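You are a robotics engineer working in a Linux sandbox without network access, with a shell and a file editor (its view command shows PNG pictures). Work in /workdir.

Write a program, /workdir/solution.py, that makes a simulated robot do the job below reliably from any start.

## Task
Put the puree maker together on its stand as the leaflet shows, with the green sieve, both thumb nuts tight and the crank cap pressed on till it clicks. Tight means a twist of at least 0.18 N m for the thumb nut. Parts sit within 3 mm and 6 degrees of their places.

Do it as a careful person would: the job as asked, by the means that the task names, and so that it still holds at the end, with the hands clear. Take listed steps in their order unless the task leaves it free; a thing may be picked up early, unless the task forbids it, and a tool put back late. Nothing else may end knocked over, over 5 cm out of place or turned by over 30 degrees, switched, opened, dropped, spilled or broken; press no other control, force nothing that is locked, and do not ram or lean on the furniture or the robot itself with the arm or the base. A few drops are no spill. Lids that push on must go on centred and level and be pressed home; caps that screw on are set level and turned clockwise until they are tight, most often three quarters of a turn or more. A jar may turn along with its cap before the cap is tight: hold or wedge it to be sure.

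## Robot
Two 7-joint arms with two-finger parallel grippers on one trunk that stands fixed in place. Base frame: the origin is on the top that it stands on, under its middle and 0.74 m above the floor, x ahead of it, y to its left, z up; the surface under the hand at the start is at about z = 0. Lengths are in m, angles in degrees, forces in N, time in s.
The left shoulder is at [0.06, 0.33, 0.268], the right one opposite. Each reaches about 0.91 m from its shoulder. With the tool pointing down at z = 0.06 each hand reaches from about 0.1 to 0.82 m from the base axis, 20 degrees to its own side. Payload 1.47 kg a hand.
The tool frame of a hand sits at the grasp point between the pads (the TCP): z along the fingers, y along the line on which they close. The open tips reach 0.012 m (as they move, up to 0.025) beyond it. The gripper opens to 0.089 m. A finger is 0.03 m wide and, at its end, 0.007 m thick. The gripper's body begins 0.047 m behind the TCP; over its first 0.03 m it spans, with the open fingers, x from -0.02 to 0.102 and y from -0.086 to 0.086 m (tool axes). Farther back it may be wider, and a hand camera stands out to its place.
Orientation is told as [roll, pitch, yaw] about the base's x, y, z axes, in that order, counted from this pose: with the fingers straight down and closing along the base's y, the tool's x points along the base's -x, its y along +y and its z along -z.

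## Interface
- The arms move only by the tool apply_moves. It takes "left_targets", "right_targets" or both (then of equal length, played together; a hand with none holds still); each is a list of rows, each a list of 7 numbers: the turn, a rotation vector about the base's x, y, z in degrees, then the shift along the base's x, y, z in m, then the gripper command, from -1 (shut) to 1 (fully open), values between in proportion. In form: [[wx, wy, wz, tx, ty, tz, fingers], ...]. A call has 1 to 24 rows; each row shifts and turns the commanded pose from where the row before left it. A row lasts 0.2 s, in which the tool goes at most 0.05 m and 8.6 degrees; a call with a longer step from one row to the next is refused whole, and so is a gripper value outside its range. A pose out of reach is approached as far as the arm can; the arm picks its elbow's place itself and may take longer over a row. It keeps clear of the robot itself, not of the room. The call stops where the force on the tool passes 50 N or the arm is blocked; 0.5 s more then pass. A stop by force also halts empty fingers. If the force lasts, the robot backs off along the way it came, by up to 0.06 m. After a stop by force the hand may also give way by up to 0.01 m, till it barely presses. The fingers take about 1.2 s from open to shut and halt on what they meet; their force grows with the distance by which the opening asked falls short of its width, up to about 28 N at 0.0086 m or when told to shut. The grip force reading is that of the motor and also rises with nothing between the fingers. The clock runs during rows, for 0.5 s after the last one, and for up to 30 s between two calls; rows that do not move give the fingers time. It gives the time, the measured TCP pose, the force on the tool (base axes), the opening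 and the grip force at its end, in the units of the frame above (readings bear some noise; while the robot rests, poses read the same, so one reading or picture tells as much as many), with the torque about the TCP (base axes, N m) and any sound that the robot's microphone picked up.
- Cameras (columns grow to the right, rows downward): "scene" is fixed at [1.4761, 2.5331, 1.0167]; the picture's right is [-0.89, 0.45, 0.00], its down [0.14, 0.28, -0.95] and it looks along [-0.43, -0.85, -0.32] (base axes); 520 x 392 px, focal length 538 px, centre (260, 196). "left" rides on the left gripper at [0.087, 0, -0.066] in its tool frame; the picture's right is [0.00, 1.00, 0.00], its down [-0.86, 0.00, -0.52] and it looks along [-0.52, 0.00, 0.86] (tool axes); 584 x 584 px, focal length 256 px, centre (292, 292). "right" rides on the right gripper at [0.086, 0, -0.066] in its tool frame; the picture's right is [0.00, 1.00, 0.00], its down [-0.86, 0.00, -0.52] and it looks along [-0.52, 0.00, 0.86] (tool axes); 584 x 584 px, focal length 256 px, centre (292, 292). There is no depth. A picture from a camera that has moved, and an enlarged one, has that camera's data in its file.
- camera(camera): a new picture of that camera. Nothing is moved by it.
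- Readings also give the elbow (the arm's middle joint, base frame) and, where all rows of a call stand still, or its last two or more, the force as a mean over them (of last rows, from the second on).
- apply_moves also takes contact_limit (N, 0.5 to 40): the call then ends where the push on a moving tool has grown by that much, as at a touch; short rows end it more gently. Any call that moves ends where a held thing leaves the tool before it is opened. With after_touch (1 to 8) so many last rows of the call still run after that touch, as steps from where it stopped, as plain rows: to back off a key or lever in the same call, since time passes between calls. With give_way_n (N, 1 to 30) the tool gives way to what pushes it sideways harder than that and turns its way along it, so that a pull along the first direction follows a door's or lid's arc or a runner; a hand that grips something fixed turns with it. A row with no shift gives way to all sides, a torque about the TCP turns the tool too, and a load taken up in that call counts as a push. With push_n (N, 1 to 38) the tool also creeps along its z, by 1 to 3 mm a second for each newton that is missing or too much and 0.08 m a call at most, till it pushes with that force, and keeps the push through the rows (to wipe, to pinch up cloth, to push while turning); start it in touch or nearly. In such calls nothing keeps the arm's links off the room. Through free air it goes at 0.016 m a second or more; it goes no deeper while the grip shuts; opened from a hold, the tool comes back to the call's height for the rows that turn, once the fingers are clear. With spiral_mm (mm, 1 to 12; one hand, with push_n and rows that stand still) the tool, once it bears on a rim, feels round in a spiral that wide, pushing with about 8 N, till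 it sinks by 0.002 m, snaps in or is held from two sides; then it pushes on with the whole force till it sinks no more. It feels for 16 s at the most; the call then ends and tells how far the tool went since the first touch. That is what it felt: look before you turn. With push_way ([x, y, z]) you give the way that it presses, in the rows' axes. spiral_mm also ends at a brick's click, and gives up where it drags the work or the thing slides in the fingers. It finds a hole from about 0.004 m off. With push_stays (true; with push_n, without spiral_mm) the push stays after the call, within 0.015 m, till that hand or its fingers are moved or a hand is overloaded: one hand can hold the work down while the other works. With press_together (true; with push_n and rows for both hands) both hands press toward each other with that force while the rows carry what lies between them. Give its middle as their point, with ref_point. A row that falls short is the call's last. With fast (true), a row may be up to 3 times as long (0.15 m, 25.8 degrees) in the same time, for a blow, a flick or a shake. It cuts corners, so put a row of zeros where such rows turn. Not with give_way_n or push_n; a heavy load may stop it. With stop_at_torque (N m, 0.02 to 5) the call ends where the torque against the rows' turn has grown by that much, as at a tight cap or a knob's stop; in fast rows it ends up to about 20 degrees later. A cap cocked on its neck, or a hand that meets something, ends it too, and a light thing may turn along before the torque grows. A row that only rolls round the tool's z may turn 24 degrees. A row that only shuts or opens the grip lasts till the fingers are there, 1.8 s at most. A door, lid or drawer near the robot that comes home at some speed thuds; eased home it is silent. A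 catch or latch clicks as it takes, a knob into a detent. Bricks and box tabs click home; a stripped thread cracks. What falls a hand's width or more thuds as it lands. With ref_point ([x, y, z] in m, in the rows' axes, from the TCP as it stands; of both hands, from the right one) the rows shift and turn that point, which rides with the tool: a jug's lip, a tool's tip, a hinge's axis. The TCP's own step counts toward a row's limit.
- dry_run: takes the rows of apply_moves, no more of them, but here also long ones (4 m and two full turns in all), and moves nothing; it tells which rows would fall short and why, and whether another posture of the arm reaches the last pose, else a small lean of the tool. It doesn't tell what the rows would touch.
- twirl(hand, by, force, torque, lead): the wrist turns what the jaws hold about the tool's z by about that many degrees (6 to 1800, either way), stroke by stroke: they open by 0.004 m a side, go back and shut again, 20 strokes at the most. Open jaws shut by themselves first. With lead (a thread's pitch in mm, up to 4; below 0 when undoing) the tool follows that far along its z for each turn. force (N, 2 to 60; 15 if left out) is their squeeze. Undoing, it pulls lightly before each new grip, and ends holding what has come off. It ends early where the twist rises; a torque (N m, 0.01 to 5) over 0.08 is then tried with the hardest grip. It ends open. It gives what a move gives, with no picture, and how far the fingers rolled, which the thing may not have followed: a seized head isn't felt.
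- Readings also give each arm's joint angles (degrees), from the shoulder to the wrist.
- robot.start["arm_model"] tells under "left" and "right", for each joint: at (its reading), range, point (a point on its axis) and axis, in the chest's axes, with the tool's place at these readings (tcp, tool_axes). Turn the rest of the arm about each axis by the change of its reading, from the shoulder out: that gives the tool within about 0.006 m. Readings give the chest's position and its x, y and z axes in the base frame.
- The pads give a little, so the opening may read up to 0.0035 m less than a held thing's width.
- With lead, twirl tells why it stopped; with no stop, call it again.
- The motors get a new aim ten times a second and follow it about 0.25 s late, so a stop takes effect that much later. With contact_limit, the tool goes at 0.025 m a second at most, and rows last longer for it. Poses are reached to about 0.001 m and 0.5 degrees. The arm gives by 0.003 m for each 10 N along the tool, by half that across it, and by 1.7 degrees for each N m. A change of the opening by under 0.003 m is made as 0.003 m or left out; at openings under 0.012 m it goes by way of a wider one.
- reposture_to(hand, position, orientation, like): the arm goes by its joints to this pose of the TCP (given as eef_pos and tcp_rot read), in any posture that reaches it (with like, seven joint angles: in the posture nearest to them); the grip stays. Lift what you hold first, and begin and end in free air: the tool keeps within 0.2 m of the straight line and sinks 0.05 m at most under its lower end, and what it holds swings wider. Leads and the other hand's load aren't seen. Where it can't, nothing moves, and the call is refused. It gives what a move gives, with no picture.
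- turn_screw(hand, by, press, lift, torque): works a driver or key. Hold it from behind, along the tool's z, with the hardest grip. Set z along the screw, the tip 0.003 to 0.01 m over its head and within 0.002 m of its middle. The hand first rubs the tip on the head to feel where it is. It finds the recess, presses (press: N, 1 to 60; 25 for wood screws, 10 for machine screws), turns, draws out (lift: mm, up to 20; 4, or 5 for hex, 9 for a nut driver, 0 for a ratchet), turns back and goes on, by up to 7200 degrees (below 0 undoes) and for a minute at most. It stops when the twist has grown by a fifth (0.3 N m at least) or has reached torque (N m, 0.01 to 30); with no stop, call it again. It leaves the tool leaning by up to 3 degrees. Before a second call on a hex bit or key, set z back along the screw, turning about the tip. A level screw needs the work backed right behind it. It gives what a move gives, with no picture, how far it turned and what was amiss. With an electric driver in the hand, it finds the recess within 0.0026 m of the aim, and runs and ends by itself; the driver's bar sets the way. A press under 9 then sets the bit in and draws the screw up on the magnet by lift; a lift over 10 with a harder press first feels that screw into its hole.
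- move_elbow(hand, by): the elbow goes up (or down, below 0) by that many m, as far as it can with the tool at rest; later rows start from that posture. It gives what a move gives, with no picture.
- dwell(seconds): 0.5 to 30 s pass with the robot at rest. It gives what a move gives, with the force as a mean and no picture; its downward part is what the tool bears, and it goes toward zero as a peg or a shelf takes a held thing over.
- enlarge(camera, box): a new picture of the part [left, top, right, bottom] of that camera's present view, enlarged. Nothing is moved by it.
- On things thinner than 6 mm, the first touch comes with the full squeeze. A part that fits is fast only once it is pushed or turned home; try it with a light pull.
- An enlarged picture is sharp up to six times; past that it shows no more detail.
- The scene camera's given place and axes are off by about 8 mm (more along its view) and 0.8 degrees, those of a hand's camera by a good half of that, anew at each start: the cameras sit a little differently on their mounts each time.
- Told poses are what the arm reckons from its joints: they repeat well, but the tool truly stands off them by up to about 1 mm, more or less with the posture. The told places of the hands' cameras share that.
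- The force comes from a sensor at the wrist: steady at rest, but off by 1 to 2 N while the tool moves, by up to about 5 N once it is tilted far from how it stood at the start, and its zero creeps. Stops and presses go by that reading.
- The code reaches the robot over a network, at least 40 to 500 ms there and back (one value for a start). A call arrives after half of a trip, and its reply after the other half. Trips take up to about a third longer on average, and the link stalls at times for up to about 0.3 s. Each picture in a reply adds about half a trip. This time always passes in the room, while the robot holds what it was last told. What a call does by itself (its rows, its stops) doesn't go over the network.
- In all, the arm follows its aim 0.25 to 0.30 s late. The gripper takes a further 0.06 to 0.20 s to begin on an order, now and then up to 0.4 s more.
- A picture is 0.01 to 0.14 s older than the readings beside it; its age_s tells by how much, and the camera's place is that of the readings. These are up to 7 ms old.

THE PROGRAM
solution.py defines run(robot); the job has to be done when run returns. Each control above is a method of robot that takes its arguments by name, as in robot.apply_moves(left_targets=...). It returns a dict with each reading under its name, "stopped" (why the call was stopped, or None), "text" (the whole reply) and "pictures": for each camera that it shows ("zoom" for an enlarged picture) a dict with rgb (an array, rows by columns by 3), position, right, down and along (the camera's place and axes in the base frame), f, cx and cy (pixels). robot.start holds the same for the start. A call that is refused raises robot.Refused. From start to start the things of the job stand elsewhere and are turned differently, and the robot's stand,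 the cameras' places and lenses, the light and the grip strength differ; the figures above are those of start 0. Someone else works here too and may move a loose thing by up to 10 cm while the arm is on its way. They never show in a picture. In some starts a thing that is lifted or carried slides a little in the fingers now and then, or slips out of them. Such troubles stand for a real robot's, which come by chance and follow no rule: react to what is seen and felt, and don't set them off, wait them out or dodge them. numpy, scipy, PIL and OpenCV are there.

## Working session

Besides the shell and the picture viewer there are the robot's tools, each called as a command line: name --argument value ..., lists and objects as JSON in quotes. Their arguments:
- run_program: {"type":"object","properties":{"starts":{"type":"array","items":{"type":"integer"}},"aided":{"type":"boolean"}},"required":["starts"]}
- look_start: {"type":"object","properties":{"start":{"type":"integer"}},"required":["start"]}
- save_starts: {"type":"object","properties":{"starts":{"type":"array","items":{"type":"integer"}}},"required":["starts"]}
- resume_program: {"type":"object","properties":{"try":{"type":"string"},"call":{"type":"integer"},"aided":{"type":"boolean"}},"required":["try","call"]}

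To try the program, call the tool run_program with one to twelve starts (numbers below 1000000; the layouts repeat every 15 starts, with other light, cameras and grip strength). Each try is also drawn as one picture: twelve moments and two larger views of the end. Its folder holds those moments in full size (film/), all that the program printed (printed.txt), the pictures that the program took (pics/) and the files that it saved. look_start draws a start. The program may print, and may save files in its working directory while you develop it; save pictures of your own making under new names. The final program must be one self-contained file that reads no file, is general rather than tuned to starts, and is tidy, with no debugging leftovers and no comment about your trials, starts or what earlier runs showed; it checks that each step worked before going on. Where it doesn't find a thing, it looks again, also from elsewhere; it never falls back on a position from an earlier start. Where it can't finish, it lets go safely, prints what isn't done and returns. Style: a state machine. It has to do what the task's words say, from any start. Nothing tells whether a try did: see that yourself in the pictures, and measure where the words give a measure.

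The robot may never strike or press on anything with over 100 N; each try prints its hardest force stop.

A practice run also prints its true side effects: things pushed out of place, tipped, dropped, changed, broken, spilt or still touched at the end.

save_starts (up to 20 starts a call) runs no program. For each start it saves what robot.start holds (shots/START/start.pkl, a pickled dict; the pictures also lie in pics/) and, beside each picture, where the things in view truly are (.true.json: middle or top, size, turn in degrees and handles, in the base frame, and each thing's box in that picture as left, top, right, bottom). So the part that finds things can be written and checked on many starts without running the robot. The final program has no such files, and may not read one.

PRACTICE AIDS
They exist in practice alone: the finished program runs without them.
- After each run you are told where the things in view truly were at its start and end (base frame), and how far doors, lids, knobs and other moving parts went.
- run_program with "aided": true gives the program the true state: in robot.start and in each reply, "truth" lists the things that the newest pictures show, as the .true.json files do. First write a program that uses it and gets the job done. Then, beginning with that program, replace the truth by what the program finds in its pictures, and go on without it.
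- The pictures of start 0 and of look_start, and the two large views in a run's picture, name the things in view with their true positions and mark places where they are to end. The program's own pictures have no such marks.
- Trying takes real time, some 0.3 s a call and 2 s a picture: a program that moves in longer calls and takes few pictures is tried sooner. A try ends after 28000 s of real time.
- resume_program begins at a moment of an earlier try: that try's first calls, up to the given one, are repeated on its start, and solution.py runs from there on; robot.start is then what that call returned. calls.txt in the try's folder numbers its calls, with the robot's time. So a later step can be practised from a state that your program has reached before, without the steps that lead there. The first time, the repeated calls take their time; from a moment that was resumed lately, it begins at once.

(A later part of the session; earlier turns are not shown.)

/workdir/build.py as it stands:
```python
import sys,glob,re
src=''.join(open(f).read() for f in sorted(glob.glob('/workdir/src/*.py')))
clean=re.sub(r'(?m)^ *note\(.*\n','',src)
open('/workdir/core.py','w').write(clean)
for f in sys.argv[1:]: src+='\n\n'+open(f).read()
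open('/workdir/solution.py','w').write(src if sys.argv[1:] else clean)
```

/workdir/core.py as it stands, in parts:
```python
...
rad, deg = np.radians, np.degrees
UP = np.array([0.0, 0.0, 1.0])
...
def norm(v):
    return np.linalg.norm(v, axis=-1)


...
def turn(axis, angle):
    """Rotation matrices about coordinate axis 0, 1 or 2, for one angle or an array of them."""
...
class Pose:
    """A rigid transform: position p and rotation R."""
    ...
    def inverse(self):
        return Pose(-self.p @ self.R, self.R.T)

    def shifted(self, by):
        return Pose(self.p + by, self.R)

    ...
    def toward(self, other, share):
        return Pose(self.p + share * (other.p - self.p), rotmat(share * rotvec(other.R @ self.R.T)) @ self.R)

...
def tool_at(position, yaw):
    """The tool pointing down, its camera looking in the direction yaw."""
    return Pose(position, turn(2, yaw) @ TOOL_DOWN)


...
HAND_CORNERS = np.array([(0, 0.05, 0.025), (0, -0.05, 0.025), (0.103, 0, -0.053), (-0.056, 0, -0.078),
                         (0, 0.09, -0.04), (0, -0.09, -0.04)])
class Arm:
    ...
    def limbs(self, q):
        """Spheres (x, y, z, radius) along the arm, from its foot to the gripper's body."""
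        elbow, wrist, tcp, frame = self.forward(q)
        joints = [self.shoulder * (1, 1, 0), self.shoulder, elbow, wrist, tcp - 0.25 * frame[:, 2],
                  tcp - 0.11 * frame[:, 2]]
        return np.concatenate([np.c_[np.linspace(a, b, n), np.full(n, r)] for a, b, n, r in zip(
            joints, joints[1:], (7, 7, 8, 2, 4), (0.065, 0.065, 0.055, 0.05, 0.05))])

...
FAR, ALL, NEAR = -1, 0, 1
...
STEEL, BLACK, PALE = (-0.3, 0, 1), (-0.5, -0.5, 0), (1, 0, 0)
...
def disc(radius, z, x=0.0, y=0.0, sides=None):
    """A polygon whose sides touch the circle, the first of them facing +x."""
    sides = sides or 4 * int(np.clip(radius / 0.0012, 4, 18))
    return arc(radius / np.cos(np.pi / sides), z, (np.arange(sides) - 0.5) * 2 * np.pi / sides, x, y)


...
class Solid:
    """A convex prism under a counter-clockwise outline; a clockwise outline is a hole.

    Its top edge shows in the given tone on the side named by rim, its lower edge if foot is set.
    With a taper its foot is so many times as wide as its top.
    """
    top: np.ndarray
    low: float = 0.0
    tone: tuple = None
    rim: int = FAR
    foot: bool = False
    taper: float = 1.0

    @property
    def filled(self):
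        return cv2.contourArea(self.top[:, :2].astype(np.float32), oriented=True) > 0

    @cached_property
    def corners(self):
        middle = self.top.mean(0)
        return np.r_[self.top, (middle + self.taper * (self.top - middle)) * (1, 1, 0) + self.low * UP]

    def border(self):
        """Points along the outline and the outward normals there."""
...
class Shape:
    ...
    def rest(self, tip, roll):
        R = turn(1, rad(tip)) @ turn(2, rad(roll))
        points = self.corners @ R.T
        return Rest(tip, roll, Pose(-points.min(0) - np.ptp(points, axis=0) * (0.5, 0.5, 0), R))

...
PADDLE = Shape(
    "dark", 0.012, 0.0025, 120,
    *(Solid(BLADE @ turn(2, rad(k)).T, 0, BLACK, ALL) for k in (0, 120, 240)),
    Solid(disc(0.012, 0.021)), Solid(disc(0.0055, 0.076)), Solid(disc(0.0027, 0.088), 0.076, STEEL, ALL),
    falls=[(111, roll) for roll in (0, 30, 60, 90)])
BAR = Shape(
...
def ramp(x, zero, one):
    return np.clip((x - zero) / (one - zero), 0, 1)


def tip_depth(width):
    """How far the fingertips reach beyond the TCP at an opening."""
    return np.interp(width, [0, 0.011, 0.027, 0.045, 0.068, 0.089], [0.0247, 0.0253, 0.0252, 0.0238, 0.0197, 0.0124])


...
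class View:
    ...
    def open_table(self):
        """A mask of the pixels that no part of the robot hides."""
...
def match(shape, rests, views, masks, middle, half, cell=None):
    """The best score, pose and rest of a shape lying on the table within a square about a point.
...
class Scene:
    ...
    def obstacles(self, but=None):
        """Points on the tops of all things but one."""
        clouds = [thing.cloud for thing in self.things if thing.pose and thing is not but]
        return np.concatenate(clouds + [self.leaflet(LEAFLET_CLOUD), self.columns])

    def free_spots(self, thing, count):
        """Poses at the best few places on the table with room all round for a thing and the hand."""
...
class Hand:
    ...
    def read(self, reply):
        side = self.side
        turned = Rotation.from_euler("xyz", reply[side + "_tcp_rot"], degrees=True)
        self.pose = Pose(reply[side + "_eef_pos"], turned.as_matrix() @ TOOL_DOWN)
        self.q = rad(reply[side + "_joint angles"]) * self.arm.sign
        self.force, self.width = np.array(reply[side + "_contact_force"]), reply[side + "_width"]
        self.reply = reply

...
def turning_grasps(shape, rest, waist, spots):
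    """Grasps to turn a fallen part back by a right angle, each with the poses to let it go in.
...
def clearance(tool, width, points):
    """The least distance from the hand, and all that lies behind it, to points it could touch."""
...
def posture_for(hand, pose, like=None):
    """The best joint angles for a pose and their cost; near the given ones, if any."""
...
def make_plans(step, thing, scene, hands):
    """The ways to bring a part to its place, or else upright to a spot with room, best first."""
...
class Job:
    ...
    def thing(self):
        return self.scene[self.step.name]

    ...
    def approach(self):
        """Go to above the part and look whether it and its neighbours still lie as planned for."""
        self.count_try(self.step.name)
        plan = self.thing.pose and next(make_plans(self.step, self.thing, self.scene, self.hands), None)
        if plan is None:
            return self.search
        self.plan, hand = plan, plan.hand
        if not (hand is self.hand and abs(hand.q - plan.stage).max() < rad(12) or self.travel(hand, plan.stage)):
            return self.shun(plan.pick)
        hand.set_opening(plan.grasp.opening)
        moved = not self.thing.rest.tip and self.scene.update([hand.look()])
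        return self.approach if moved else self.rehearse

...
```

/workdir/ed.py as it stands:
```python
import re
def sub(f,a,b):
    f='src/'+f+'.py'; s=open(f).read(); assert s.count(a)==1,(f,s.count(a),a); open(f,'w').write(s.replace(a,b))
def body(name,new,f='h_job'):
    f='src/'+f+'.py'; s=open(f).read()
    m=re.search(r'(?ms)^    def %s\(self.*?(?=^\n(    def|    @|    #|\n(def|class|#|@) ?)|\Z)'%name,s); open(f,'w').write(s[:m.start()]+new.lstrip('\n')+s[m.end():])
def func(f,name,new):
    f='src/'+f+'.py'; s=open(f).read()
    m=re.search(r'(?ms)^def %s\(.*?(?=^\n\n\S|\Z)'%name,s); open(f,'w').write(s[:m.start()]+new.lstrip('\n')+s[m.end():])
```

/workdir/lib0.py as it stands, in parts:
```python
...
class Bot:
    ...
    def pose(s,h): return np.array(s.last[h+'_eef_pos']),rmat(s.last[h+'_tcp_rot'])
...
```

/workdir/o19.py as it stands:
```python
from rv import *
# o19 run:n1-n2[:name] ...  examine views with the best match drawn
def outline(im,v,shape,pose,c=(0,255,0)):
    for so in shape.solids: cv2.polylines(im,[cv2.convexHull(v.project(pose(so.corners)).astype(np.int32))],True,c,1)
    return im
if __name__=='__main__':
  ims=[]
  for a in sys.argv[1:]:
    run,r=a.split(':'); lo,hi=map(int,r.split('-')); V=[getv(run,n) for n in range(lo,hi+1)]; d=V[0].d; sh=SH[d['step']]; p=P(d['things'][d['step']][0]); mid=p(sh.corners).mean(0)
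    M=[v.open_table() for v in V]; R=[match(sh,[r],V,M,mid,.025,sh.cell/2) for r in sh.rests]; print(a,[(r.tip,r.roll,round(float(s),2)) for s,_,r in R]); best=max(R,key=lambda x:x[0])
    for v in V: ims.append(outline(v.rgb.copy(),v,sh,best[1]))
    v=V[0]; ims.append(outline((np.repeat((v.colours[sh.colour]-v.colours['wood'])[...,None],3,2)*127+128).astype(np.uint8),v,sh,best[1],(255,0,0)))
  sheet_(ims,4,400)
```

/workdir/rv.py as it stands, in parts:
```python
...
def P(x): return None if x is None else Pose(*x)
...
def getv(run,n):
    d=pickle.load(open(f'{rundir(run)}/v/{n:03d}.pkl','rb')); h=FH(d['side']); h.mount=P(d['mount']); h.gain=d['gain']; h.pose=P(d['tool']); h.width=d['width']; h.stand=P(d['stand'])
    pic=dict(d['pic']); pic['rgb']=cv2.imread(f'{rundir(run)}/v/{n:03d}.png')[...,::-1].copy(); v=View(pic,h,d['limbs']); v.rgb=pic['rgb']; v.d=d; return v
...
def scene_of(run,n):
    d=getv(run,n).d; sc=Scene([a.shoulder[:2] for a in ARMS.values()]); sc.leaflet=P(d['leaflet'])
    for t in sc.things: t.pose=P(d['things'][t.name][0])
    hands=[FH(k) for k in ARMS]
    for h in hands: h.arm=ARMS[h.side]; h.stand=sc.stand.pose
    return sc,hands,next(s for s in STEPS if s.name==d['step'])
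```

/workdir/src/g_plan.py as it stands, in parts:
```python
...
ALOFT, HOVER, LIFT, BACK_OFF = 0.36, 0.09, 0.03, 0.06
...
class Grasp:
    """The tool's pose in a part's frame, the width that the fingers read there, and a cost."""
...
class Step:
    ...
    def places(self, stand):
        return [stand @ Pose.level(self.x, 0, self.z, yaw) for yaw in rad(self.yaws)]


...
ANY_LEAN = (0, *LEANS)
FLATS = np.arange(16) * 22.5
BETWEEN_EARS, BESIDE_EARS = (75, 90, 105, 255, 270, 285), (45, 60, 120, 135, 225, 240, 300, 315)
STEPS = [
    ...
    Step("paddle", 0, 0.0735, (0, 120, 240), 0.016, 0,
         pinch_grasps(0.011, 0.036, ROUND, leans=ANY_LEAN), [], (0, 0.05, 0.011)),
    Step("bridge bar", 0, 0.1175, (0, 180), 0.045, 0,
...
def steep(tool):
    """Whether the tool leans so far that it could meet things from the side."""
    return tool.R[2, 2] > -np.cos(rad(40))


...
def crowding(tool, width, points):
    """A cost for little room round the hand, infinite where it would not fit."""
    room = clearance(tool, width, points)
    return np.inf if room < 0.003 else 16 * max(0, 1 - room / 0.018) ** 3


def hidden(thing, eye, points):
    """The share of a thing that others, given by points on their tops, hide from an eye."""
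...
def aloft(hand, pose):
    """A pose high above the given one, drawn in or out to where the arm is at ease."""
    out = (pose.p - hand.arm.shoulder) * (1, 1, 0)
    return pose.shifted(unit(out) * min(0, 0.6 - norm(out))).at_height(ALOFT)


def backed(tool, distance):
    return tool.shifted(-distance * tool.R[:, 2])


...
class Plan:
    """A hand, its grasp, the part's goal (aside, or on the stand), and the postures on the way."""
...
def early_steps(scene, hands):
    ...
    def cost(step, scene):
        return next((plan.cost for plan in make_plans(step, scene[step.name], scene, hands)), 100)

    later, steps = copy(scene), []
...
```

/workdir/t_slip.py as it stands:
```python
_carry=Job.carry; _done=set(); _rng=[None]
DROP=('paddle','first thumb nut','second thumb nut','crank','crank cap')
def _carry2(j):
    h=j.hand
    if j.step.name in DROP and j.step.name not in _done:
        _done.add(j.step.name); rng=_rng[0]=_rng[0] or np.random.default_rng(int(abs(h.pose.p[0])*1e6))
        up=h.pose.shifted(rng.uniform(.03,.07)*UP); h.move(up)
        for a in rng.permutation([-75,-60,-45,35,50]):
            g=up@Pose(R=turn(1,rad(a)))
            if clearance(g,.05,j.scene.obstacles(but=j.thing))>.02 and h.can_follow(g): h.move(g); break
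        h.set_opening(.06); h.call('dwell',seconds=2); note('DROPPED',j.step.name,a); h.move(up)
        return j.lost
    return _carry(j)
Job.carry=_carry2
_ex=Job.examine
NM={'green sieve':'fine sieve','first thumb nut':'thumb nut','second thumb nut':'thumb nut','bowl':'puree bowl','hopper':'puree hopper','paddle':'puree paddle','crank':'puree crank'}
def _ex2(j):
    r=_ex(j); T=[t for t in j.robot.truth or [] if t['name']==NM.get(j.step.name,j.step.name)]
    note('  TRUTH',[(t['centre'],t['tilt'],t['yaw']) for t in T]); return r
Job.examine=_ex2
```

View /workdir/tmp/a.png

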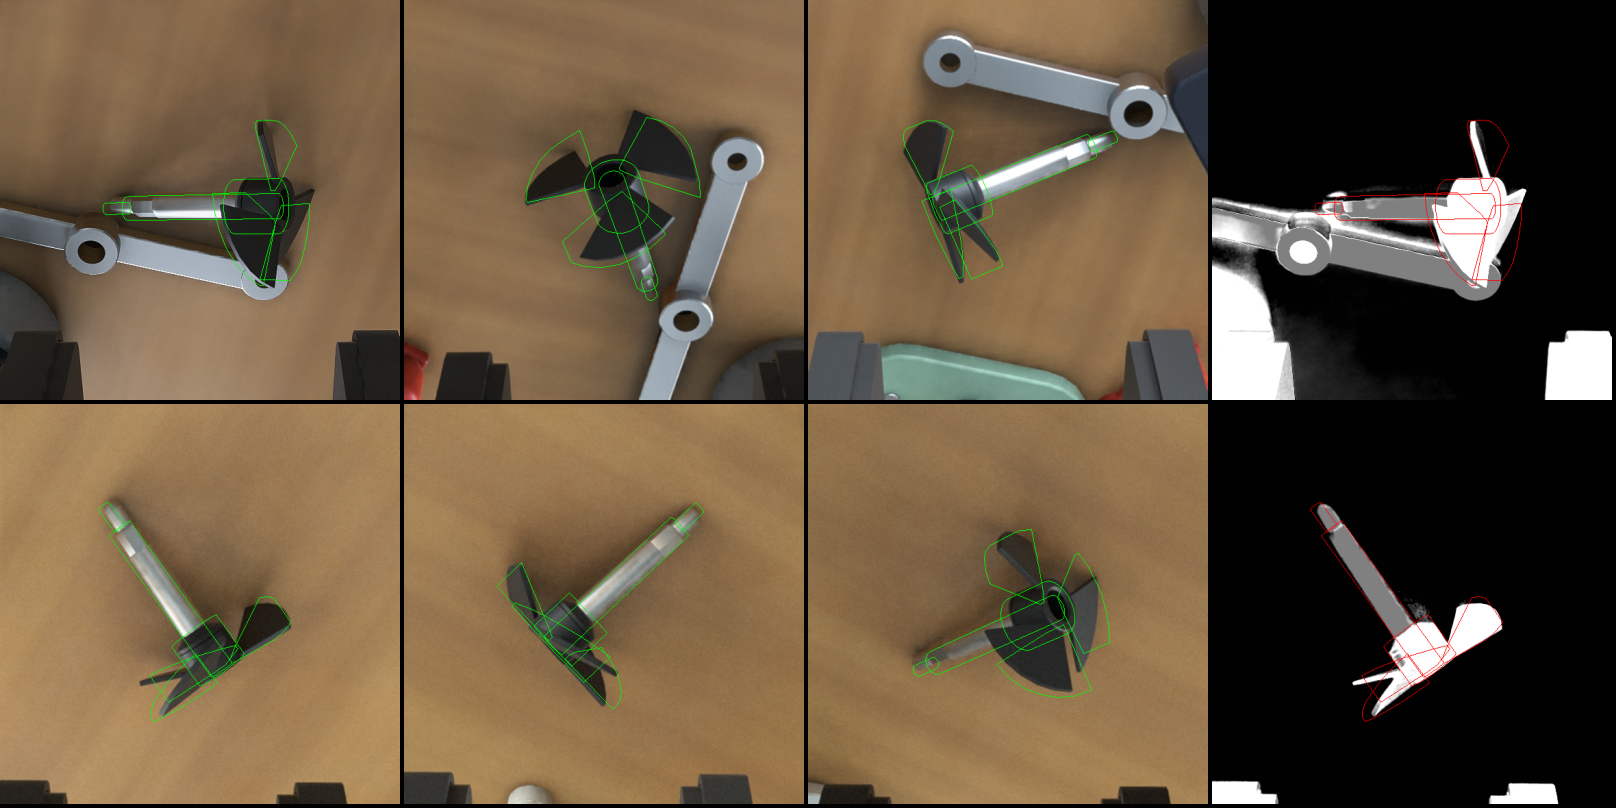

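```bash
cd /workdir && python3 - <<'E'
from ed import *
sub('c_shape','''    With a taper its foot is so many times as wide as its top.
''','''    With a taper its foot is so many times as wide as its top; it is nowhere thicker than `thick`.
''')
sub('c_shape','''    taper: float = 1.0
''','''    taper: float = 1.0
    thick: float = 1.0
''')
sub('c_shape','''        middle = self.top.mean(0)
        return np.r_[self.top, (middle + self.taper * (self.top - middle)) * (1, 1, 0) + self.low * UP]''','''        middle = self.top.mean(0)
        foot = middle + self.taper * (self.top - middle)
        foot[:, 2] = np.maximum(self.low, self.top[:, 2] - self.thick)
        return np.r_[self.top, foot]''')
sub('c_shape','0, BLACK, ALL) for k in','0, BLACK, ALL, thick=0.0025) for k in')
sub('c_shape','Solid(disc(0.0055, 0.076)), Solid(disc(0.0027, 0.088), 0.076, STEEL, ALL),','Solid(disc(0.0055, 0.076), 0.021), Solid(disc(0.0027, 0.088), 0.076, STEEL, ALL),')
E
python3 build.py; cat > tmp/x.py <<'E'
import sys; sys.path.insert(0,'.')
from o19 import *
for run,lo in(('014_2',44),('014_13',40),('014_13',84)):
    V=[getv(run,n) for n in range(lo,lo+3)]; d=V[0].d; sh=PADDLE; p=P(d['things']['paddle'][0]); mid=p(sh.corners).mean(0); M=[v.open_table() for v in V]
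    print([(r,round(float(match(sh,[sh.rest(111,r)],V,M,mid,.025,sh.cell/2)[0]),2)) for r in range(0,35,5)])
E
python3 tmp/x.py
```

```text
[(0, 0.53), (5, 0.58), (10, 0.63), (15, 0.69), (20, 0.73), (25, 0.71), (30, 0.64)]
[(0, 0.63), (5, 0.67), (10, 0.7), (15, 0.72), (20, 0.73), (25, 0.72), (30, 0.68)]
[(0, 0.62), (5, 0.67), (10, 0.69), (15, 0.71), (20, 0.73), (25, 0.71), (30, 0.68)]
```

```bash
cd /workdir && python3 - <<'E'
from ed import *
sub('c_shape','falls=[(111, roll) for roll in (0, 30, 60, 90)])','falls=[(111, 20)])')
E
python3 build.py; cat > o20.py <<'E'
from o19 import *
np.set_printoptions(precision=2)
def fallen(run,lo,hi):
    V=[getv(run,n) for n in range(lo,hi+1)]; sc,hands,st=scene_of(run,lo); th=sc[st.name]; sh=th.shape
    s,th.pose,th.rest=match(sh,sh.rests,V,[v.open_table() for v in V],th.pose(sh.corners).mean(0),.025,sh.cell/2)
    return sc,hands,st,th
if __name__=='__main__':
  for a in sys.argv[1:]:
    run,r=a.split(':'); sc,hands,st,th=fallen(run,*map(int,r.split('-'))); pts=sc.obstacles(th); print(a,th.rest.tip,th.pose.p,th.pose.R[:,2])
    for g,goals in list(turning_grasps(th.shape,th.rest,st.waist,sc.free_spots(th,12)))[::1 if th.rest.tip!=180 else 5]:
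        t=th.pose@g.tool
        for h in hands:
            q,c=posture_for(h,t); print(h.side,'z',t.R[:,2],'clr',round(clearance(t,g.opening,pts),3),'cost',round(c,1),q is not None and deg(q).round(), 'goals',sum(clearance(o@g.tool,g.opening,pts)>.005 for o in goals),sum(posture_for(h,o@g.tool)[1]<10 for o in goals),len(goals),'low',t(HAND_CORNERS)[:,2].min().round(3),(goals[0]@g.tool)(HAND_CORNERS)[:,2].min().round(3),goals[0](th.shape.corners)[:,2].min().round(3))
    t0=time.time(); p=next(make_plans(st,th,sc,hands),None); print(p and (p.cost,p.hand.side,deg(p.pick).round(),deg(p.place).round()),time.time()-t0)
E
python3 o20.py 014_13:40-42 014_2:44-46
```

```text
014_13:40-42 111 [ 0.29 -0.35  0.03] [-0.87  0.34 -0.36]
left z [ 0.47 -0.18 -0.87] clr 0.0 cost 56.6 [-77.  47.  -6.  86.  49.  41.  85.] goals 55 73 96 low 0.012 0.057 0.0
right z [ 0.47 -0.18 -0.87] clr 0.0 cost inf False goals 55 69 96 low 0.012 0.057 0.0
left z [ 0.81 -0.31 -0.5 ] clr 0.0 cost 63.6 [-141.   95.   73.   94.  -41.   26.  -65.] goals 88 89 96 low 0.015 0.055 0.0
right z [ 0.81 -0.31 -0.5 ] clr 0.0 cost 12.8 [-144.  114.  -43.  177.  -92.  -77. -125.] goals 88 73 96 low 0.015 0.055 0.0
None 0.12423825263977051
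014_2:44-46 111 [0.19 0.01 0.03] [-0.9   0.26 -0.36]
left z [ 0.48 -0.14 -0.87] clr 0.0 cost 19.3 [-12. -28. -86. 168.  13.  10.  85.] goals 65 89 96 low 0.012 0.057 0.0
right z [ 0.48 -0.14 -0.87] clr 0.0 cost 21.2 [ 13.  68.  87. 138. -85. 100. -15.] goals 65 48 96 low 0.012 0.057 0.0
left z [ 0.83 -0.24 -0.5 ] clr 0.0 cost 1.4 [155.  72.  59. 161. -37.  24. -90.] goals 85 94 96 low 0.015 0.055 0.0
right z [ 0.83 -0.24 -0.5 ] clr 0.0 cost 7.9 [ -1. -80. 111. 130.  28.  60. 100.] goals 85 50 96 low 0.015 0.055 0.0
None 0.17920875549316406
```

```bash
cd /workdir && python3 - <<'E'
from ed import *
func('g_plan','turning_grasps','''
def fallen_grasps(rest, waist, leans):
    """Grasps that close along the line about which a part has tipped over, the pads just clear of the table."""
    x, z, width = waist
    grip = rest.pose((x, 0, z))
    return [Grasp(rest.pose.inverse() @ Pose(grip, turn(1, lean)) @ tool_at((
        min(0, (grip[2] - 0.0015 - 0.005 * np.cos(lean)) / max(np.sin(lean), 0.01) - 0.015), 0,
        tip_depth(width) - 0.005), yaw), width, 0) for lean, yaw in rad(leans)]
''')
sub('g_plan','(0, 0.05, 0.011)','(0, 0.058, 0.011)')
sub('g_plan','''FLATS = np.arange(16) * 22.5
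''','''TURNING, SHIFTING = ((30, 180), (60, 0)), ((0, 0), (0, 180))  # Lean and yaw of the grasps on a fallen part.
FLATS = np.arange(16) * 22.5
''')
func('g_plan','make_plans','''
class Planner:
    """Finds the best way to bring a part to its place, or else a step nearer to it."""

    def __init__(self, step, scene, hands):
        self.step, self.scene, self.hands, self.thing = step, scene, hands, scene[step.name]
        self.points, self.known = scene.obstacles(but=self.thing), {}

    def best(self):
        """The best plan, or None."""
        if self.thing.rest.tip:
            return self.first_of(self.rightings())
        step = self.step
        direct = [plan for hand in self.hands for plan in self.plans(hand, step.grasps, step.places(hand.stand), False)]
        if easy := self.first_of(plan for plan in direct if plan.cost < 7):
            return easy
        spots = self.scene.free_spots(self.thing, 6)
        return self.first_of(chain(direct, *(self.plans(hand, step.grasps + step.spare, spots) for hand in self.hands)))

    def first_of(self, plans):
        """The cheapest of the plans whose grasp can be reached from high above."""
        for plan in sorted(plans, key=lambda plan: plan.cost):
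            hover = backed(self.thing.pose @ plan.grasp.tool, HOVER)
            stage = aloft(plan.hand, hover)
            plan.stage, cost = posture_for(plan.hand, stage, plan.pick)
            if cost < 20 and all(clearance(hover.toward(stage, share), plan.grasp.opening, self.points) > 0.003
                                 for share in np.linspace(0, 1, 8)):
                return plan
        return None

    def rate(self, hand, part, grasp, rise):
        """The posture for a grasp on the part in some pose, and its cost."""
        tool = part @ grasp.tool
        key = (hand.side, *np.round(tool.p, 3), *np.round(tool.R, 2).ravel())
        if key not in self.known:
            room = crowding(tool, grasp.opening, self.points)
            q, cost = posture_for(hand, tool) if room < np.inf else (None, np.inf)
            if q is not None:
                cost += room + posture_for(hand, backed(tool, HOVER).shifted(rise * UP), q)[1] / 2
                cost += sum(5 * ramp(deg(abs(q - other).max()), 40, 10) for other in hand.shunned)
                forearm = hand.arm.limbs(q)[14:] if steep(tool) else ()
                if any(norm(self.points - sphere[:3]).min() < sphere[3] + 0.02 for sphere in forearm):
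                    cost = np.inf
            self.known[key] = q, cost
        return self.known[key]

    def picks(self, hand, grasps):
        for grasp in grasps:
            q, cost = self.rate(hand, self.thing.pose, grasp, 0.08)
            if cost < np.inf:
                eye = backed(self.thing.pose @ grasp.tool, HOVER)(hand.lens.p)
                yield cost + grasp.cost + 12 * hidden(self.thing, eye, self.points), q, grasp

    def plans(self, hand, grasps, goals, aside=True):
        for pick_cost, pick, grasp in sorted(self.picks(hand, grasps), key=lambda item: item[0])[:8 if aside else 40]:
            for goal in goals:
                place, place_cost = self.rate(hand, goal, grasp, 0)
                if place_cost < np.inf:
                    cost = 5 * aside + pick_cost + place_cost + 0.15 * abs(place - pick).sum()
                    yield Plan(cost, hand, grasp, goal, aside, pick, place)

    def rightings(self):
        """Plans that turn a fallen part back by a right angle, or lay it where that is easier."""
        rest, waist, spots = self.thing.rest, self.step.waist, self.scene.free_spots(self.thing, 12)
        rolls = [Pose(R=turn(2, roll)) for roll in rad(FLATS if rest.tip == 180 else [0])]
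        for back, leans in ((90, TURNING), (0, SHIFTING))[:1 if rest.tip == 180 else 2]:
            after = self.thing.shape.rest(rest.tip - back, rest.roll)
            then = list(product(self.hands, fallen_grasps(after, waist, TURNING))) if after.tip > 45 else ()
            for goal in (spot @ after.pose for spot in spots):
                more = min((6 + self.rate(hand, goal, grasp, 0.08)[1] for hand, grasp in then), default=0)
                for hand, grasp, roll in product(self.hands, fallen_grasps(rest, waist, leans), rolls):
                    for plan in self.plans(hand, [replace(grasp, tool=roll @ grasp.tool, cost=more)],
                                           [goal.shifted(0.015 * UP) @ roll.inverse()]):
                        yield plan
''')
sub('g_plan','''        return next((plan.cost for plan in make_plans(step, scene[step.name], scene, hands)), 100)
''','''        plan = Planner(step, scene, hands).best()
        return plan.cost if plan else 100
''')
sub('h_job','self.thing.pose and next(make_plans(self.step, self.thing, self.scene, self.hands), None)','self.thing.pose and Planner(self.step, self.scene, self.hands).best()')
E
grep -n "def rightings" -A16 src/g_plan.py >/dev/null; python3 - <<'E'
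import os; os.chdir('/workdir')
from ed import *
# cheaper form: rate the picks once, then the goals
body('rightings','''
    def rightings(self):
        """Plans that turn a fallen part back by a right angle, or lay it where that is easier."""
        rest, waist, spots = self.thing.rest, self.step.waist, self.scene.free_spots(self.thing, 12)
        rolls = [Pose(R=turn(2, roll)) for roll in rad(FLATS if rest.tip == 180 else [0])]
        for back, leans in ((90, TURNING), (0, SHIFTING)):
            after = self.thing.shape.rest(rest.tip - back, rest.roll)
            then = list(product(self.hands, fallen_grasps(after, waist, TURNING))) if after.tip > 45 else ()
            goals = [spot @ after.pose for spot in spots]
            more = [min((6 + self.rate(hand, goal, grasp, 0.08)[1] for hand, grasp in then), default=0)
                    + 6 * (after.tip == 180) for goal in goals]
            for hand, grasp, roll in product(self.hands, fallen_grasps(rest, waist, leans), rolls):
                yield from self.plans(hand, [replace(grasp, tool=roll @ grasp.tool)], [
                    (goal.shifted(back / 6000 * UP) @ roll.inverse(), cost) for goal, cost in zip(goals, more)])
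''','g_plan')
body('plans','''
    def plans(self, hand, grasps, goals, aside=True):
        """Plans with the best of the grasps, for goals given with the cost of what is left to do from there."""
        for pick_cost, pick, grasp in sorted(self.picks(hand, grasps), key=lambda item: item[0])[:8 if aside else 40]:
            for goal, cost in goals:
                place, place_cost = self.rate(hand, goal, grasp, 0)
                if cost + place_cost < np.inf:
                    cost += pick_cost + place_cost + 0.15 * abs(place - pick).sum()
                    yield Plan(cost, hand, grasp, goal, aside, pick, place)
''','g_plan')
sub('g_plan','''        direct = [plan for hand in self.hands for plan in self.plans(hand, step.grasps, step.places(hand.stand), False)]
''','''        direct = [plan for hand in self.hands
                  for plan in self.plans(hand, step.grasps, [(place, 0) for place in step.places(hand.stand)], False)]
''')
sub('g_plan','spots = self.scene.free_spots(self.thing, 6)','spots = [(spot, 5) for spot in self.scene.free_spots(self.thing, 6)]')
sub('g_plan','goal.shifted(back / 6000 * UP)','goal.shifted((0.015 if back else 0) * UP)')
s=open('o7.py').read().replace("next(make_plans(st,th,sc,hands),None)","Planner(st,sc,hands).best()"); open('o7.py','w').write(s)
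s=open('o20.py').read(); a=s.index('    for g,goals'); b=s.index('    t0=time'); s=s[:a]+s[b:]
s=s.replace("next(make_plans(st,th,sc,hands),None)","Planner(st,sc,hands).best()").replace("(p.cost,","(p.cost,deg(p.goal.tilt),p.goal.p,"); open('o20.py','w').write(s)
E
python3 build.py; python3 o20.py 014_13:40-42 014_2:44-46
```

```text
014_13:40-42 111 [ 0.29 -0.35  0.03] [-0.87  0.34 -0.36]
(np.float64(16.057791430116687), np.float64(111.0), array([ 0.33, -0.22,  0.03]), 'left', array([-67.,  57., -13.,  64.,  13.,  60., -60.]), array([-57.,  39.,  -2.,  94.,   2.,  46.,  75.])) 2.4694700241088867
014_2:44-46 111 [0.19 0.01 0.03] [-0.9   0.26 -0.36]
(np.float64(6.499737795674823), np.float64(111.0), array([0.16, 0.1 , 0.03]), 'right', array([ 68.,   4.,  10., 151.,  -1.,  25.,  95.]), array([ 73.,   7.,   1., 147.,  -0.,  26., -15.])) 2.3503000736236572
```

```bash
cd /workdir && python3 build.py t_dev.py t_slip.py
```

```text
(no output)
```

run_program --starts '[2,13]' --aided true

```text
start 2: the program ran to its end; ended at 1349 s after 585 calls; force stops 1, the hardest at 66 N; side effects: fm crock was pushed out of place; picture: runs/015_start2/film.png
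truly, at the start (base frame, m): puree bowl middle [0.336, 0.438, 0.026], turned -8.0 degrees; puree hopper middle [0.526, 0.31, 0.025], turned -124.0 degrees; fine sieve middle [0.473, 0.505, 0.009], turned -8.0 degrees; puree paddle middle [0.266, 0.02, 0.044], turned 32.0 degrees; bridge bar middle [0.093, 0.021, 0.008], turned -44.0 degrees; puree crank middle [0.159, 0.17, 0.02], turned -155.0 degrees; thumb nut middle [0.282, -0.165, 0.009], turned 80.0 degrees; thumb nut middle [0.353, 0.049, 0.009], turned 89.0 degrees; crank cap middle [0.398, 0.098, 0.01], turned 150.0 degrees; leaflet middle [0.628, 0.006, 0.133], turned -139.0 degrees; coarse sieve middle [0.661, 0.421, 0.009], turned -135.0 degrees
truly, at the end (base frame, m): puree bowl middle [0.308, 0.196, 0.038], turned -67.0 degrees; puree hopper middle [0.308, 0.195, 0.093], turned 45.0 degrees; fine sieve middle [0.308, 0.194, 0.08], turned -53.0 degrees; puree paddle middle [0.31, 0.196, 0.118], turned 106.0 degrees; bridge bar middle [0.308, 0.195, 0.126], turned 45.0 degrees; puree crank middle [0.168, 0.138, 0.009], turned -103.0 degrees; thumb nut middle [0.247, 0.134, 0.134], turned 103.0 degrees; thumb nut middle [0.368, 0.255, 0.134], turned -125.0 degrees; crank cap middle [0.398, 0.098, 0.01], turned 150.0 degrees
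The paddle slipped out of the fingers.
The first thumb nut slipped out of the fingers.
The second thumb nut slipped out of the fingers.
The crank slipped out of the fingers.
The crank was not found.
Not done: crank, crank cap.

start 13: the program ran to its end; ended at 1295 s after 588 calls; force stops 0; side effects: none; picture: runs/015_start13/film.png
truly, at the start (base frame, m): puree bowl middle [0.093, 0.167, 0.026], turned 174.0 degrees; puree hopper middle [0.353, 0.301, 0.025], turned -87.0 degrees; fine sieve middle [0.213, 0.404, 0.009], turned 91.0 degrees; puree paddle middle [0.312, -0.139, 0.044], turned 149.0 degrees; bridge bar middle [0.179, -0.118, 0.008], turned 80.0 degrees; puree crank middle [0.396, 0.124, 0.02], turned -33.0 degrees; thumb nut middle [0.077, -0.087, 0.009], turned -70.0 degrees; thumb nut middle [0.46, -0.139, 0.009], turned -78.0 degrees; crank cap middle [0.394, -0.303, 0.01], turned 91.0 degrees; leaflet middle [0.572, 0.185, 0.133], turned -89.0 degrees; coarse sieve middle [0.32, 0.515, 0.009], turned -90.0 degrees
truly, at the end (base frame, m): puree bowl middle [0.23, 0.104, 0.038], turned -140.0 degrees; puree hopper middle [0.229, 0.105, 0.093], turned -90.0 degrees; fine sieve middle [0.229, 0.105, 0.08], turned 76.0 degrees; puree paddle middle [0.229, 0.106, 0.118], turned 153.0 degrees; bridge bar middle [0.229, 0.105, 0.126], turned 90.0 degrees; puree crank middle [0.207, 0.09, 0.157], turned -149.0 degrees; thumb nut middle [0.23, 0.19, 0.134], turned -62.0 degrees; thumb nut middle [0.23, 0.02, 0.134], turned 125.0 degrees; crank cap middle [0.229, 0.104, 0.16], turned -47.0 degrees
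The paddle slipped out of the fingers.
The first thumb nut slipped out of the fingers.
The second thumb nut slipped out of the fingers.
The crank slipped out of the fingers.
The crank cap slipped out of the fingers.
The puree maker is assembled.
```

```bash
cd /workdir && cat > dl.sh <<'E'
#!/bin/bash
# drop log
sed -n '/DROPPED/,$p' runs/${1/_/_start}/log.txt | grep -vE 'search None|dry|  held|  down|carried True|twirl|touch |hover .* 0\.[6-9]|LOST|thud|sank|check' | cut -d' ' -f3- | cut -c1-${2:-150} | head -${3:-70}
E
chmod +x dl.sh; ./dl.sh 015_2; ./dl.sh 015_13
```

```text
v35 DROPPED paddle -45
v36   search [0.34 -0.01 0.03]
v39   EXAMINE 3 0.74 111 20 [0.34 -0.02 0.03] -3.4
v39   TRUTH (((0.38, -0.0340, 0.0170), 111, 107.0))
v39 PADDLE right cost 7.9 aside 0 [41 15 0 135 0 30 -115] [48 4 6 150 -1 26 -80] ()
v39   TURN 0.0117 True
v40   search [0.24 0.01 0.03]
v43   EXAMINE 3 0.81 111 20 [0.24 0.01 0.03] -26.8
v43   TRUTH (((0.26, -0.0220, 0.0170), 111, 88.0))
v43 PADDLE left cost 0.86 aside 0 [-50 33 -8 106 -1 71 -10] [-48 43 43 106 9 88 -140] ()
v43   TURN 0.0117 True
v44   search [0.43 0.38 0.0000]
v47   EXAMINE 3 0.76 0 0 [0.43 0.38 0.00] 36.9
v47   TRUTH (((0.43, 0.39, 0.0440), 0, 156.0))
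v48 PADDLE left cost 0.61  0 [-39 1 47 148 -2 31 -85] [-31 -30 2 161 2 49 -75] ()
v54 BRIDGE BAR left cost 5.2 aside 0 [-70 4 -8 153 1 23 -35] [-60 7 -8 149 2 25 -25] ()
v60 BRIDGE BAR left cost 0.41  0 [-77 -5 3 164 1 21 -30] [-35 -33 0 162 0 52 -80] ()
v66 FIRST THUMB NUT left cost 0.28  0 [-38 11 -5 142 2 27 0] [-16 -25 3 154 1 51 0] ()
v68 DROPPED first thumb nut 35
v72   search [0.47 -0.17 0.0162]
v75   EXAMINE 3 0.94 180 0 [0.47 -0.17 0.0162] 0.00
v75   TRUTH (((0.28, -0.17, 0.0090), 0, 80.0), ((0.47, -0.17, 0.0090), 180, -134.0))
v75 FIRST THUMB NUT right cost 10.9 aside 0 [-79 70 64 153 -1 -5 -100] [47 26 -2 115 1 69 0] ()
v75    * apply_moves  {'the right forearm leant on something, up to 32 N': ''}
v75    * apply_moves  {'the right forearm leant on something, up to 7 N': ''}
v75   TURN 0.0268 True
v75    * apply_moves stopped in row 1 (right hand): the arm was blocked (forearm on something outside); the commanded pose is now the measured one {'t
v75    * apply_moves  {'the right wrist leant on something, up to 28 N': '', 'hardest press of base, trunk or arm so far': '42 N'}
v75    * apply_moves  {'the right wrist leant on something, up to 31 N': '', 'hardest press of base, trunk or arm so far': '44 N'}
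v75    * apply_moves  {'the right wrist leant on something, up to 30 N': '', 'hardest press of base, trunk or arm so far': '44 N'}
v75    * apply_moves  {'hardest press of base, trunk or arm so far': '44 N'}
v76   search [0.47 -0.17 -0.00]
v76   reposture right 3 0.29 [-108.0 80.0 120.0 146.0 -28.0 44.0 -37.0] [41.0 -7.0 -1.00 103.0 -0.00 84.0 -80.0]
v76    * reposture_to  {'hardest press of base, trunk or arm so far': '44 N'}
v76    * reposture_to  {'hardest press of base, trunk or arm so far': '44 N'}
v77    * reposture_to  {'hardest press of base, trunk or arm so far': '44 N'}
v78    * reposture_to  {'hardest press of base, trunk or arm so far': '44 N'}
v79   EXAMINE 3 0.94 180 0 [0.47 -0.17 0.0162] 0.00
v79   TRUTH (((0.28, -0.17, 0.0090), 0, 80.0), ((0.47, -0.17, 0.0090), 180, -135.0))
v79    * reposture_to  {'hardest press of base, trunk or arm so far': '44 N'}
v79    * reposture_to  {'hardest press of base, trunk or arm so far': '44 N'}
v79    * reposture_to  {'hardest press of base, trunk or arm so far': '44 N'}
v79    * reposture_to  {'hardest press of base, trunk or arm so far': '44 N'}
v79    * apply_moves  {'hardest press of base, trunk or arm so far': '44 N'}
v79 FIRST THUMB NUT left cost 12.4 aside 0 [-75 57 24 72 10 62 70] [81 56 -55 120 -9 56 125] ()
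v79    * apply_moves  {'hardest press of base, trunk or arm so far': '44 N'}
v79    * apply_moves  {'hardest press of base, trunk or arm so far': '44 N'}
v79    * apply_moves  {'hardest press of base, trunk or arm so far': '44 N'}
v79    * apply_moves  {'hardest press of base, trunk or arm so far': '44 N'}
v79   TURN 0.0288 True
v79    * apply_moves stopped in row 17 (left hand): the force on the tool passed its limit at 66 N (the readings are from after the stop); the command
v79    * apply_moves touched {'hardest press of base, trunk or arm so far': '44 N'}
v79    * apply_moves  {'hardest press of base, trunk or arm so far': '44 N'}
v79    * apply_moves  {'hardest press of base, trunk or arm so far': '44 N'}
v80    * reposture_to  {'hardest press of base, trunk or arm so far': '44 N'}
v81   search [0.37 -0.24 0.0143]
v81    * reposture_to  {'hardest press of base, trunk or arm so far': '44 N'}
v81    * reposture_to  {'hardest press of base, trunk or arm so far': '44 N'}
v81    * reposture_to  {'hardest press of base, trunk or arm so far': '44 N'}
v81    * reposture_to  {'hardest press of base, trunk or arm so far': '44 N'}
v82    * reposture_to  {'hardest press of base, trunk or arm so far': '44 N'}
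v83    * reposture_to  {'hardest press of base, trunk or arm so far': '44 N'}
v84   EXAMINE 3 0.85 90 0 [0.37 -0.24 0.0143] -100.0
v84   TRUTH (((0.28, -0.17, 0.0090), 0, 80.0), ((0.37, -0.25, 0.0130), 90, -7.0))
v84    * reposture_to  {'hardest press of base, trunk or arm so far': '44 N'}
v84    * apply_moves  {'hardest press of base, trunk or arm so far': '44 N'}
v84 FIRST THUMB NUT right cost 6.2 aside 0 [16 -3 -1 160 0 24 -65] [67 -6 5 162 1 23 -65] ()
v84    * apply_moves  {'hardest press of base, trunk or arm so far': '44 N'}
v84    * apply_moves  {'hardest press of base, trunk or arm so far': '44 N'}
v84    * apply_moves  {'hardest press of base, trunk or arm so far': '44 N'}
v36 DROPPED paddle 35
v37   search [0.25 -0.14 0.0000]
v40   EXAMINE 3 0.78 0 0 [0.25 -0.14 0.00] 78.5
v40   TRUTH (((0.25, -0.14, 0.0440), 0, 80.0))
v41 PADDLE left cost 0.51  0 [-73 20 5 121 -2 39 65] [-57 -31 4 161 3 49 5] ()
v47 BRIDGE BAR left cost 0.41  0 [-81 23 4 124 -3 33 25] [-53 -26 -3 156 -2 49 35] ()
v47   shun pick
v48 BRIDGE BAR left cost 1.6  0 [-81 23 4 124 -3 33 -155] [-43 -26 -14 156 -8 50 -140] ()
v54 FIRST THUMB NUT right cost 2.7  0 [90 -17 -5 174 -4 22 135] [71 19 2 105 -1 56 140] ()
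v56 DROPPED first thumb nut 50
v57   search [0.03 -0.13 0.0143]
v59 REFUSED reposture_to it found no way there; nothing moved
v59 REFUSED reposture_to it found no way there; nothing moved
v59   EXAMINE 2 0.89 90 0 [0.03 -0.13 0.0143] 40.0
v59   TRUTH (((0.0320, -0.13, 0.0130), 90, -49.0), ((0.46, -0.14, 0.0090), 0, -78.0))
v59 FIRST THUMB NUT right cost 1.7 aside 0 [88 -5 -9 162 23 50 20] [46 44 1 152 2 -76 0] ()
v59   TURN 0.0268 True
v60   search [0.41 0.02 0.0143]
v63   EXAMINE 3 0.93 0 0 [0.40 0.02 0.00] 18.0
v63   TRUTH (((0.40, 0.0210, 0.0090), 0, -68.0), ((0.46, -0.14, 0.0090), 0, -78.0))
v64 FIRST THUMB NUT right cost 0.20  0 [47 22 -1 124 1 33 -45] [71 19 2 105 -1 56 -40] ()
v68   SPIRAL [-1.7 -2.0 -1.1] [0.10 -1.8 4.4]
v70 SECOND THUMB NUT right cost 0.29  0 [24 16 2 134 -1 30 20] [53 -10 11 140 2 49 25] ()
v72 DROPPED second thumb nut 50
v73   search [0.57 -0.16 0.0162]
v76   EXAMINE 3 0.93 180 0 [0.57 -0.16 0.0162] 0.00
v76   TRUTH (((0.23, 0.19, 0.13), 0, -62.0), ((0.57, -0.16, 0.0090), 180, -124.0))
v76 SECOND THUMB NUT right cost 7.0 aside 0 [36 46 -10 141 15 -65 10] [42 25 -14 118 -3 67 -15] ()
v76   TURN 0.0289 True
v77   search [0.40 -0.17 0.0143]
v80   EXAMINE 3 0.87 90 0 [0.41 -0.18 0.0143] -130.0
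v80   TRUTH (((0.23, 0.19, 0.13), 0, -62.0), ((0.40, -0.18, 0.0130), 90, -42.0))
v80 SECOND THUMB NUT right cost 4.2 aside 0 [-61 21 68 169 -8 -18 140] [46 44 1 152 2 -76 0] ()
v80   TURN 0.0268 True
v80    * apply_moves stopped in row 11 (right hand): the held thing left the tool; the commanded pose is now the measured one {}
v81   search [0.36 -0.15 0.0162]
v84   EXAMINE 3 0.94 0 0 [0.36 -0.15 0.00] 36.0
v84   TRUTH (((0.23, 0.19, 0.13), 0, -62.0), ((0.36, -0.15, 0.0090), 0, 122.0))
v85 SECOND THUMB NUT right cost 0.27  0 [29 3 2 153 0 24 45] [68 -10 -4 140 -1 49 50] ()
v91 CRANK left cost 0.70  0 [-19 6 -12 150 3 24 0] [-57 -34 4 158 3 56 95] ()
v93 DROPPED crank 35
v94   search [0.33 0.17 -0.0000]
v97   EXAMINE 3 0.97 0 0 [0.33 0.17 0.00] -34.6
v97   TRUTH (((0.35, 0.16, 0.0200), 0, -33.0))
v98 CRANK right cost 5.3 aside 0 [57 32 0 105 0 43 -90] [61 55 -1 65 1 60 -75] ()
v104 CRANK left cost 0.55  0 [0 -5 -6 163 -1 22 40] [-57 -34 4 158 3 56 95] ()
v110 CRANK CAP right cost 2.7  0 [-73 1 76 157 -1 23 -115] [-7 12 79 122 -15 57 -145] ()
v111   hover [-0.47 -0.00] 0.00 1.00
v112 DROPPED crank cap 35
v113   search [0.37 -0.21 0.0115]
v116   EXAMINE 3 0.91 90 0 [0.37 -0.21 0.0115] -49.7
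v116   TRUTH (((0.38, -0.22, 0.0110), 90, 47.0))
v116 CRANK CAP right cost 2.0 aside 0 [-23 13 28 142 25 48 35] [-17 42 54 137 5 65 -140] ()
v116   TURN 0.0229 True
v117   search [0.13 -0.08 0.0115]
v120   EXAMINE 3 0.93 0 0 [0.14 -0.08 0.00] 0.00
v120   TRUTH (((0.14, -0.0820, 0.0100), 0, -80.0))
v121 CRANK CAP left cost 0.51  0 [-62 13 -17 140 8 28 -55] [-57 -36 4 157 2 59 -55] ()
v122   hover [0.36 -0.17] 0.00 1.00
v125    * apply_moves  {'heard': 'snap'}
v125   press [1.4 -1.2 -7.4] [-6.7 10.9 31.2]
v126 end
```

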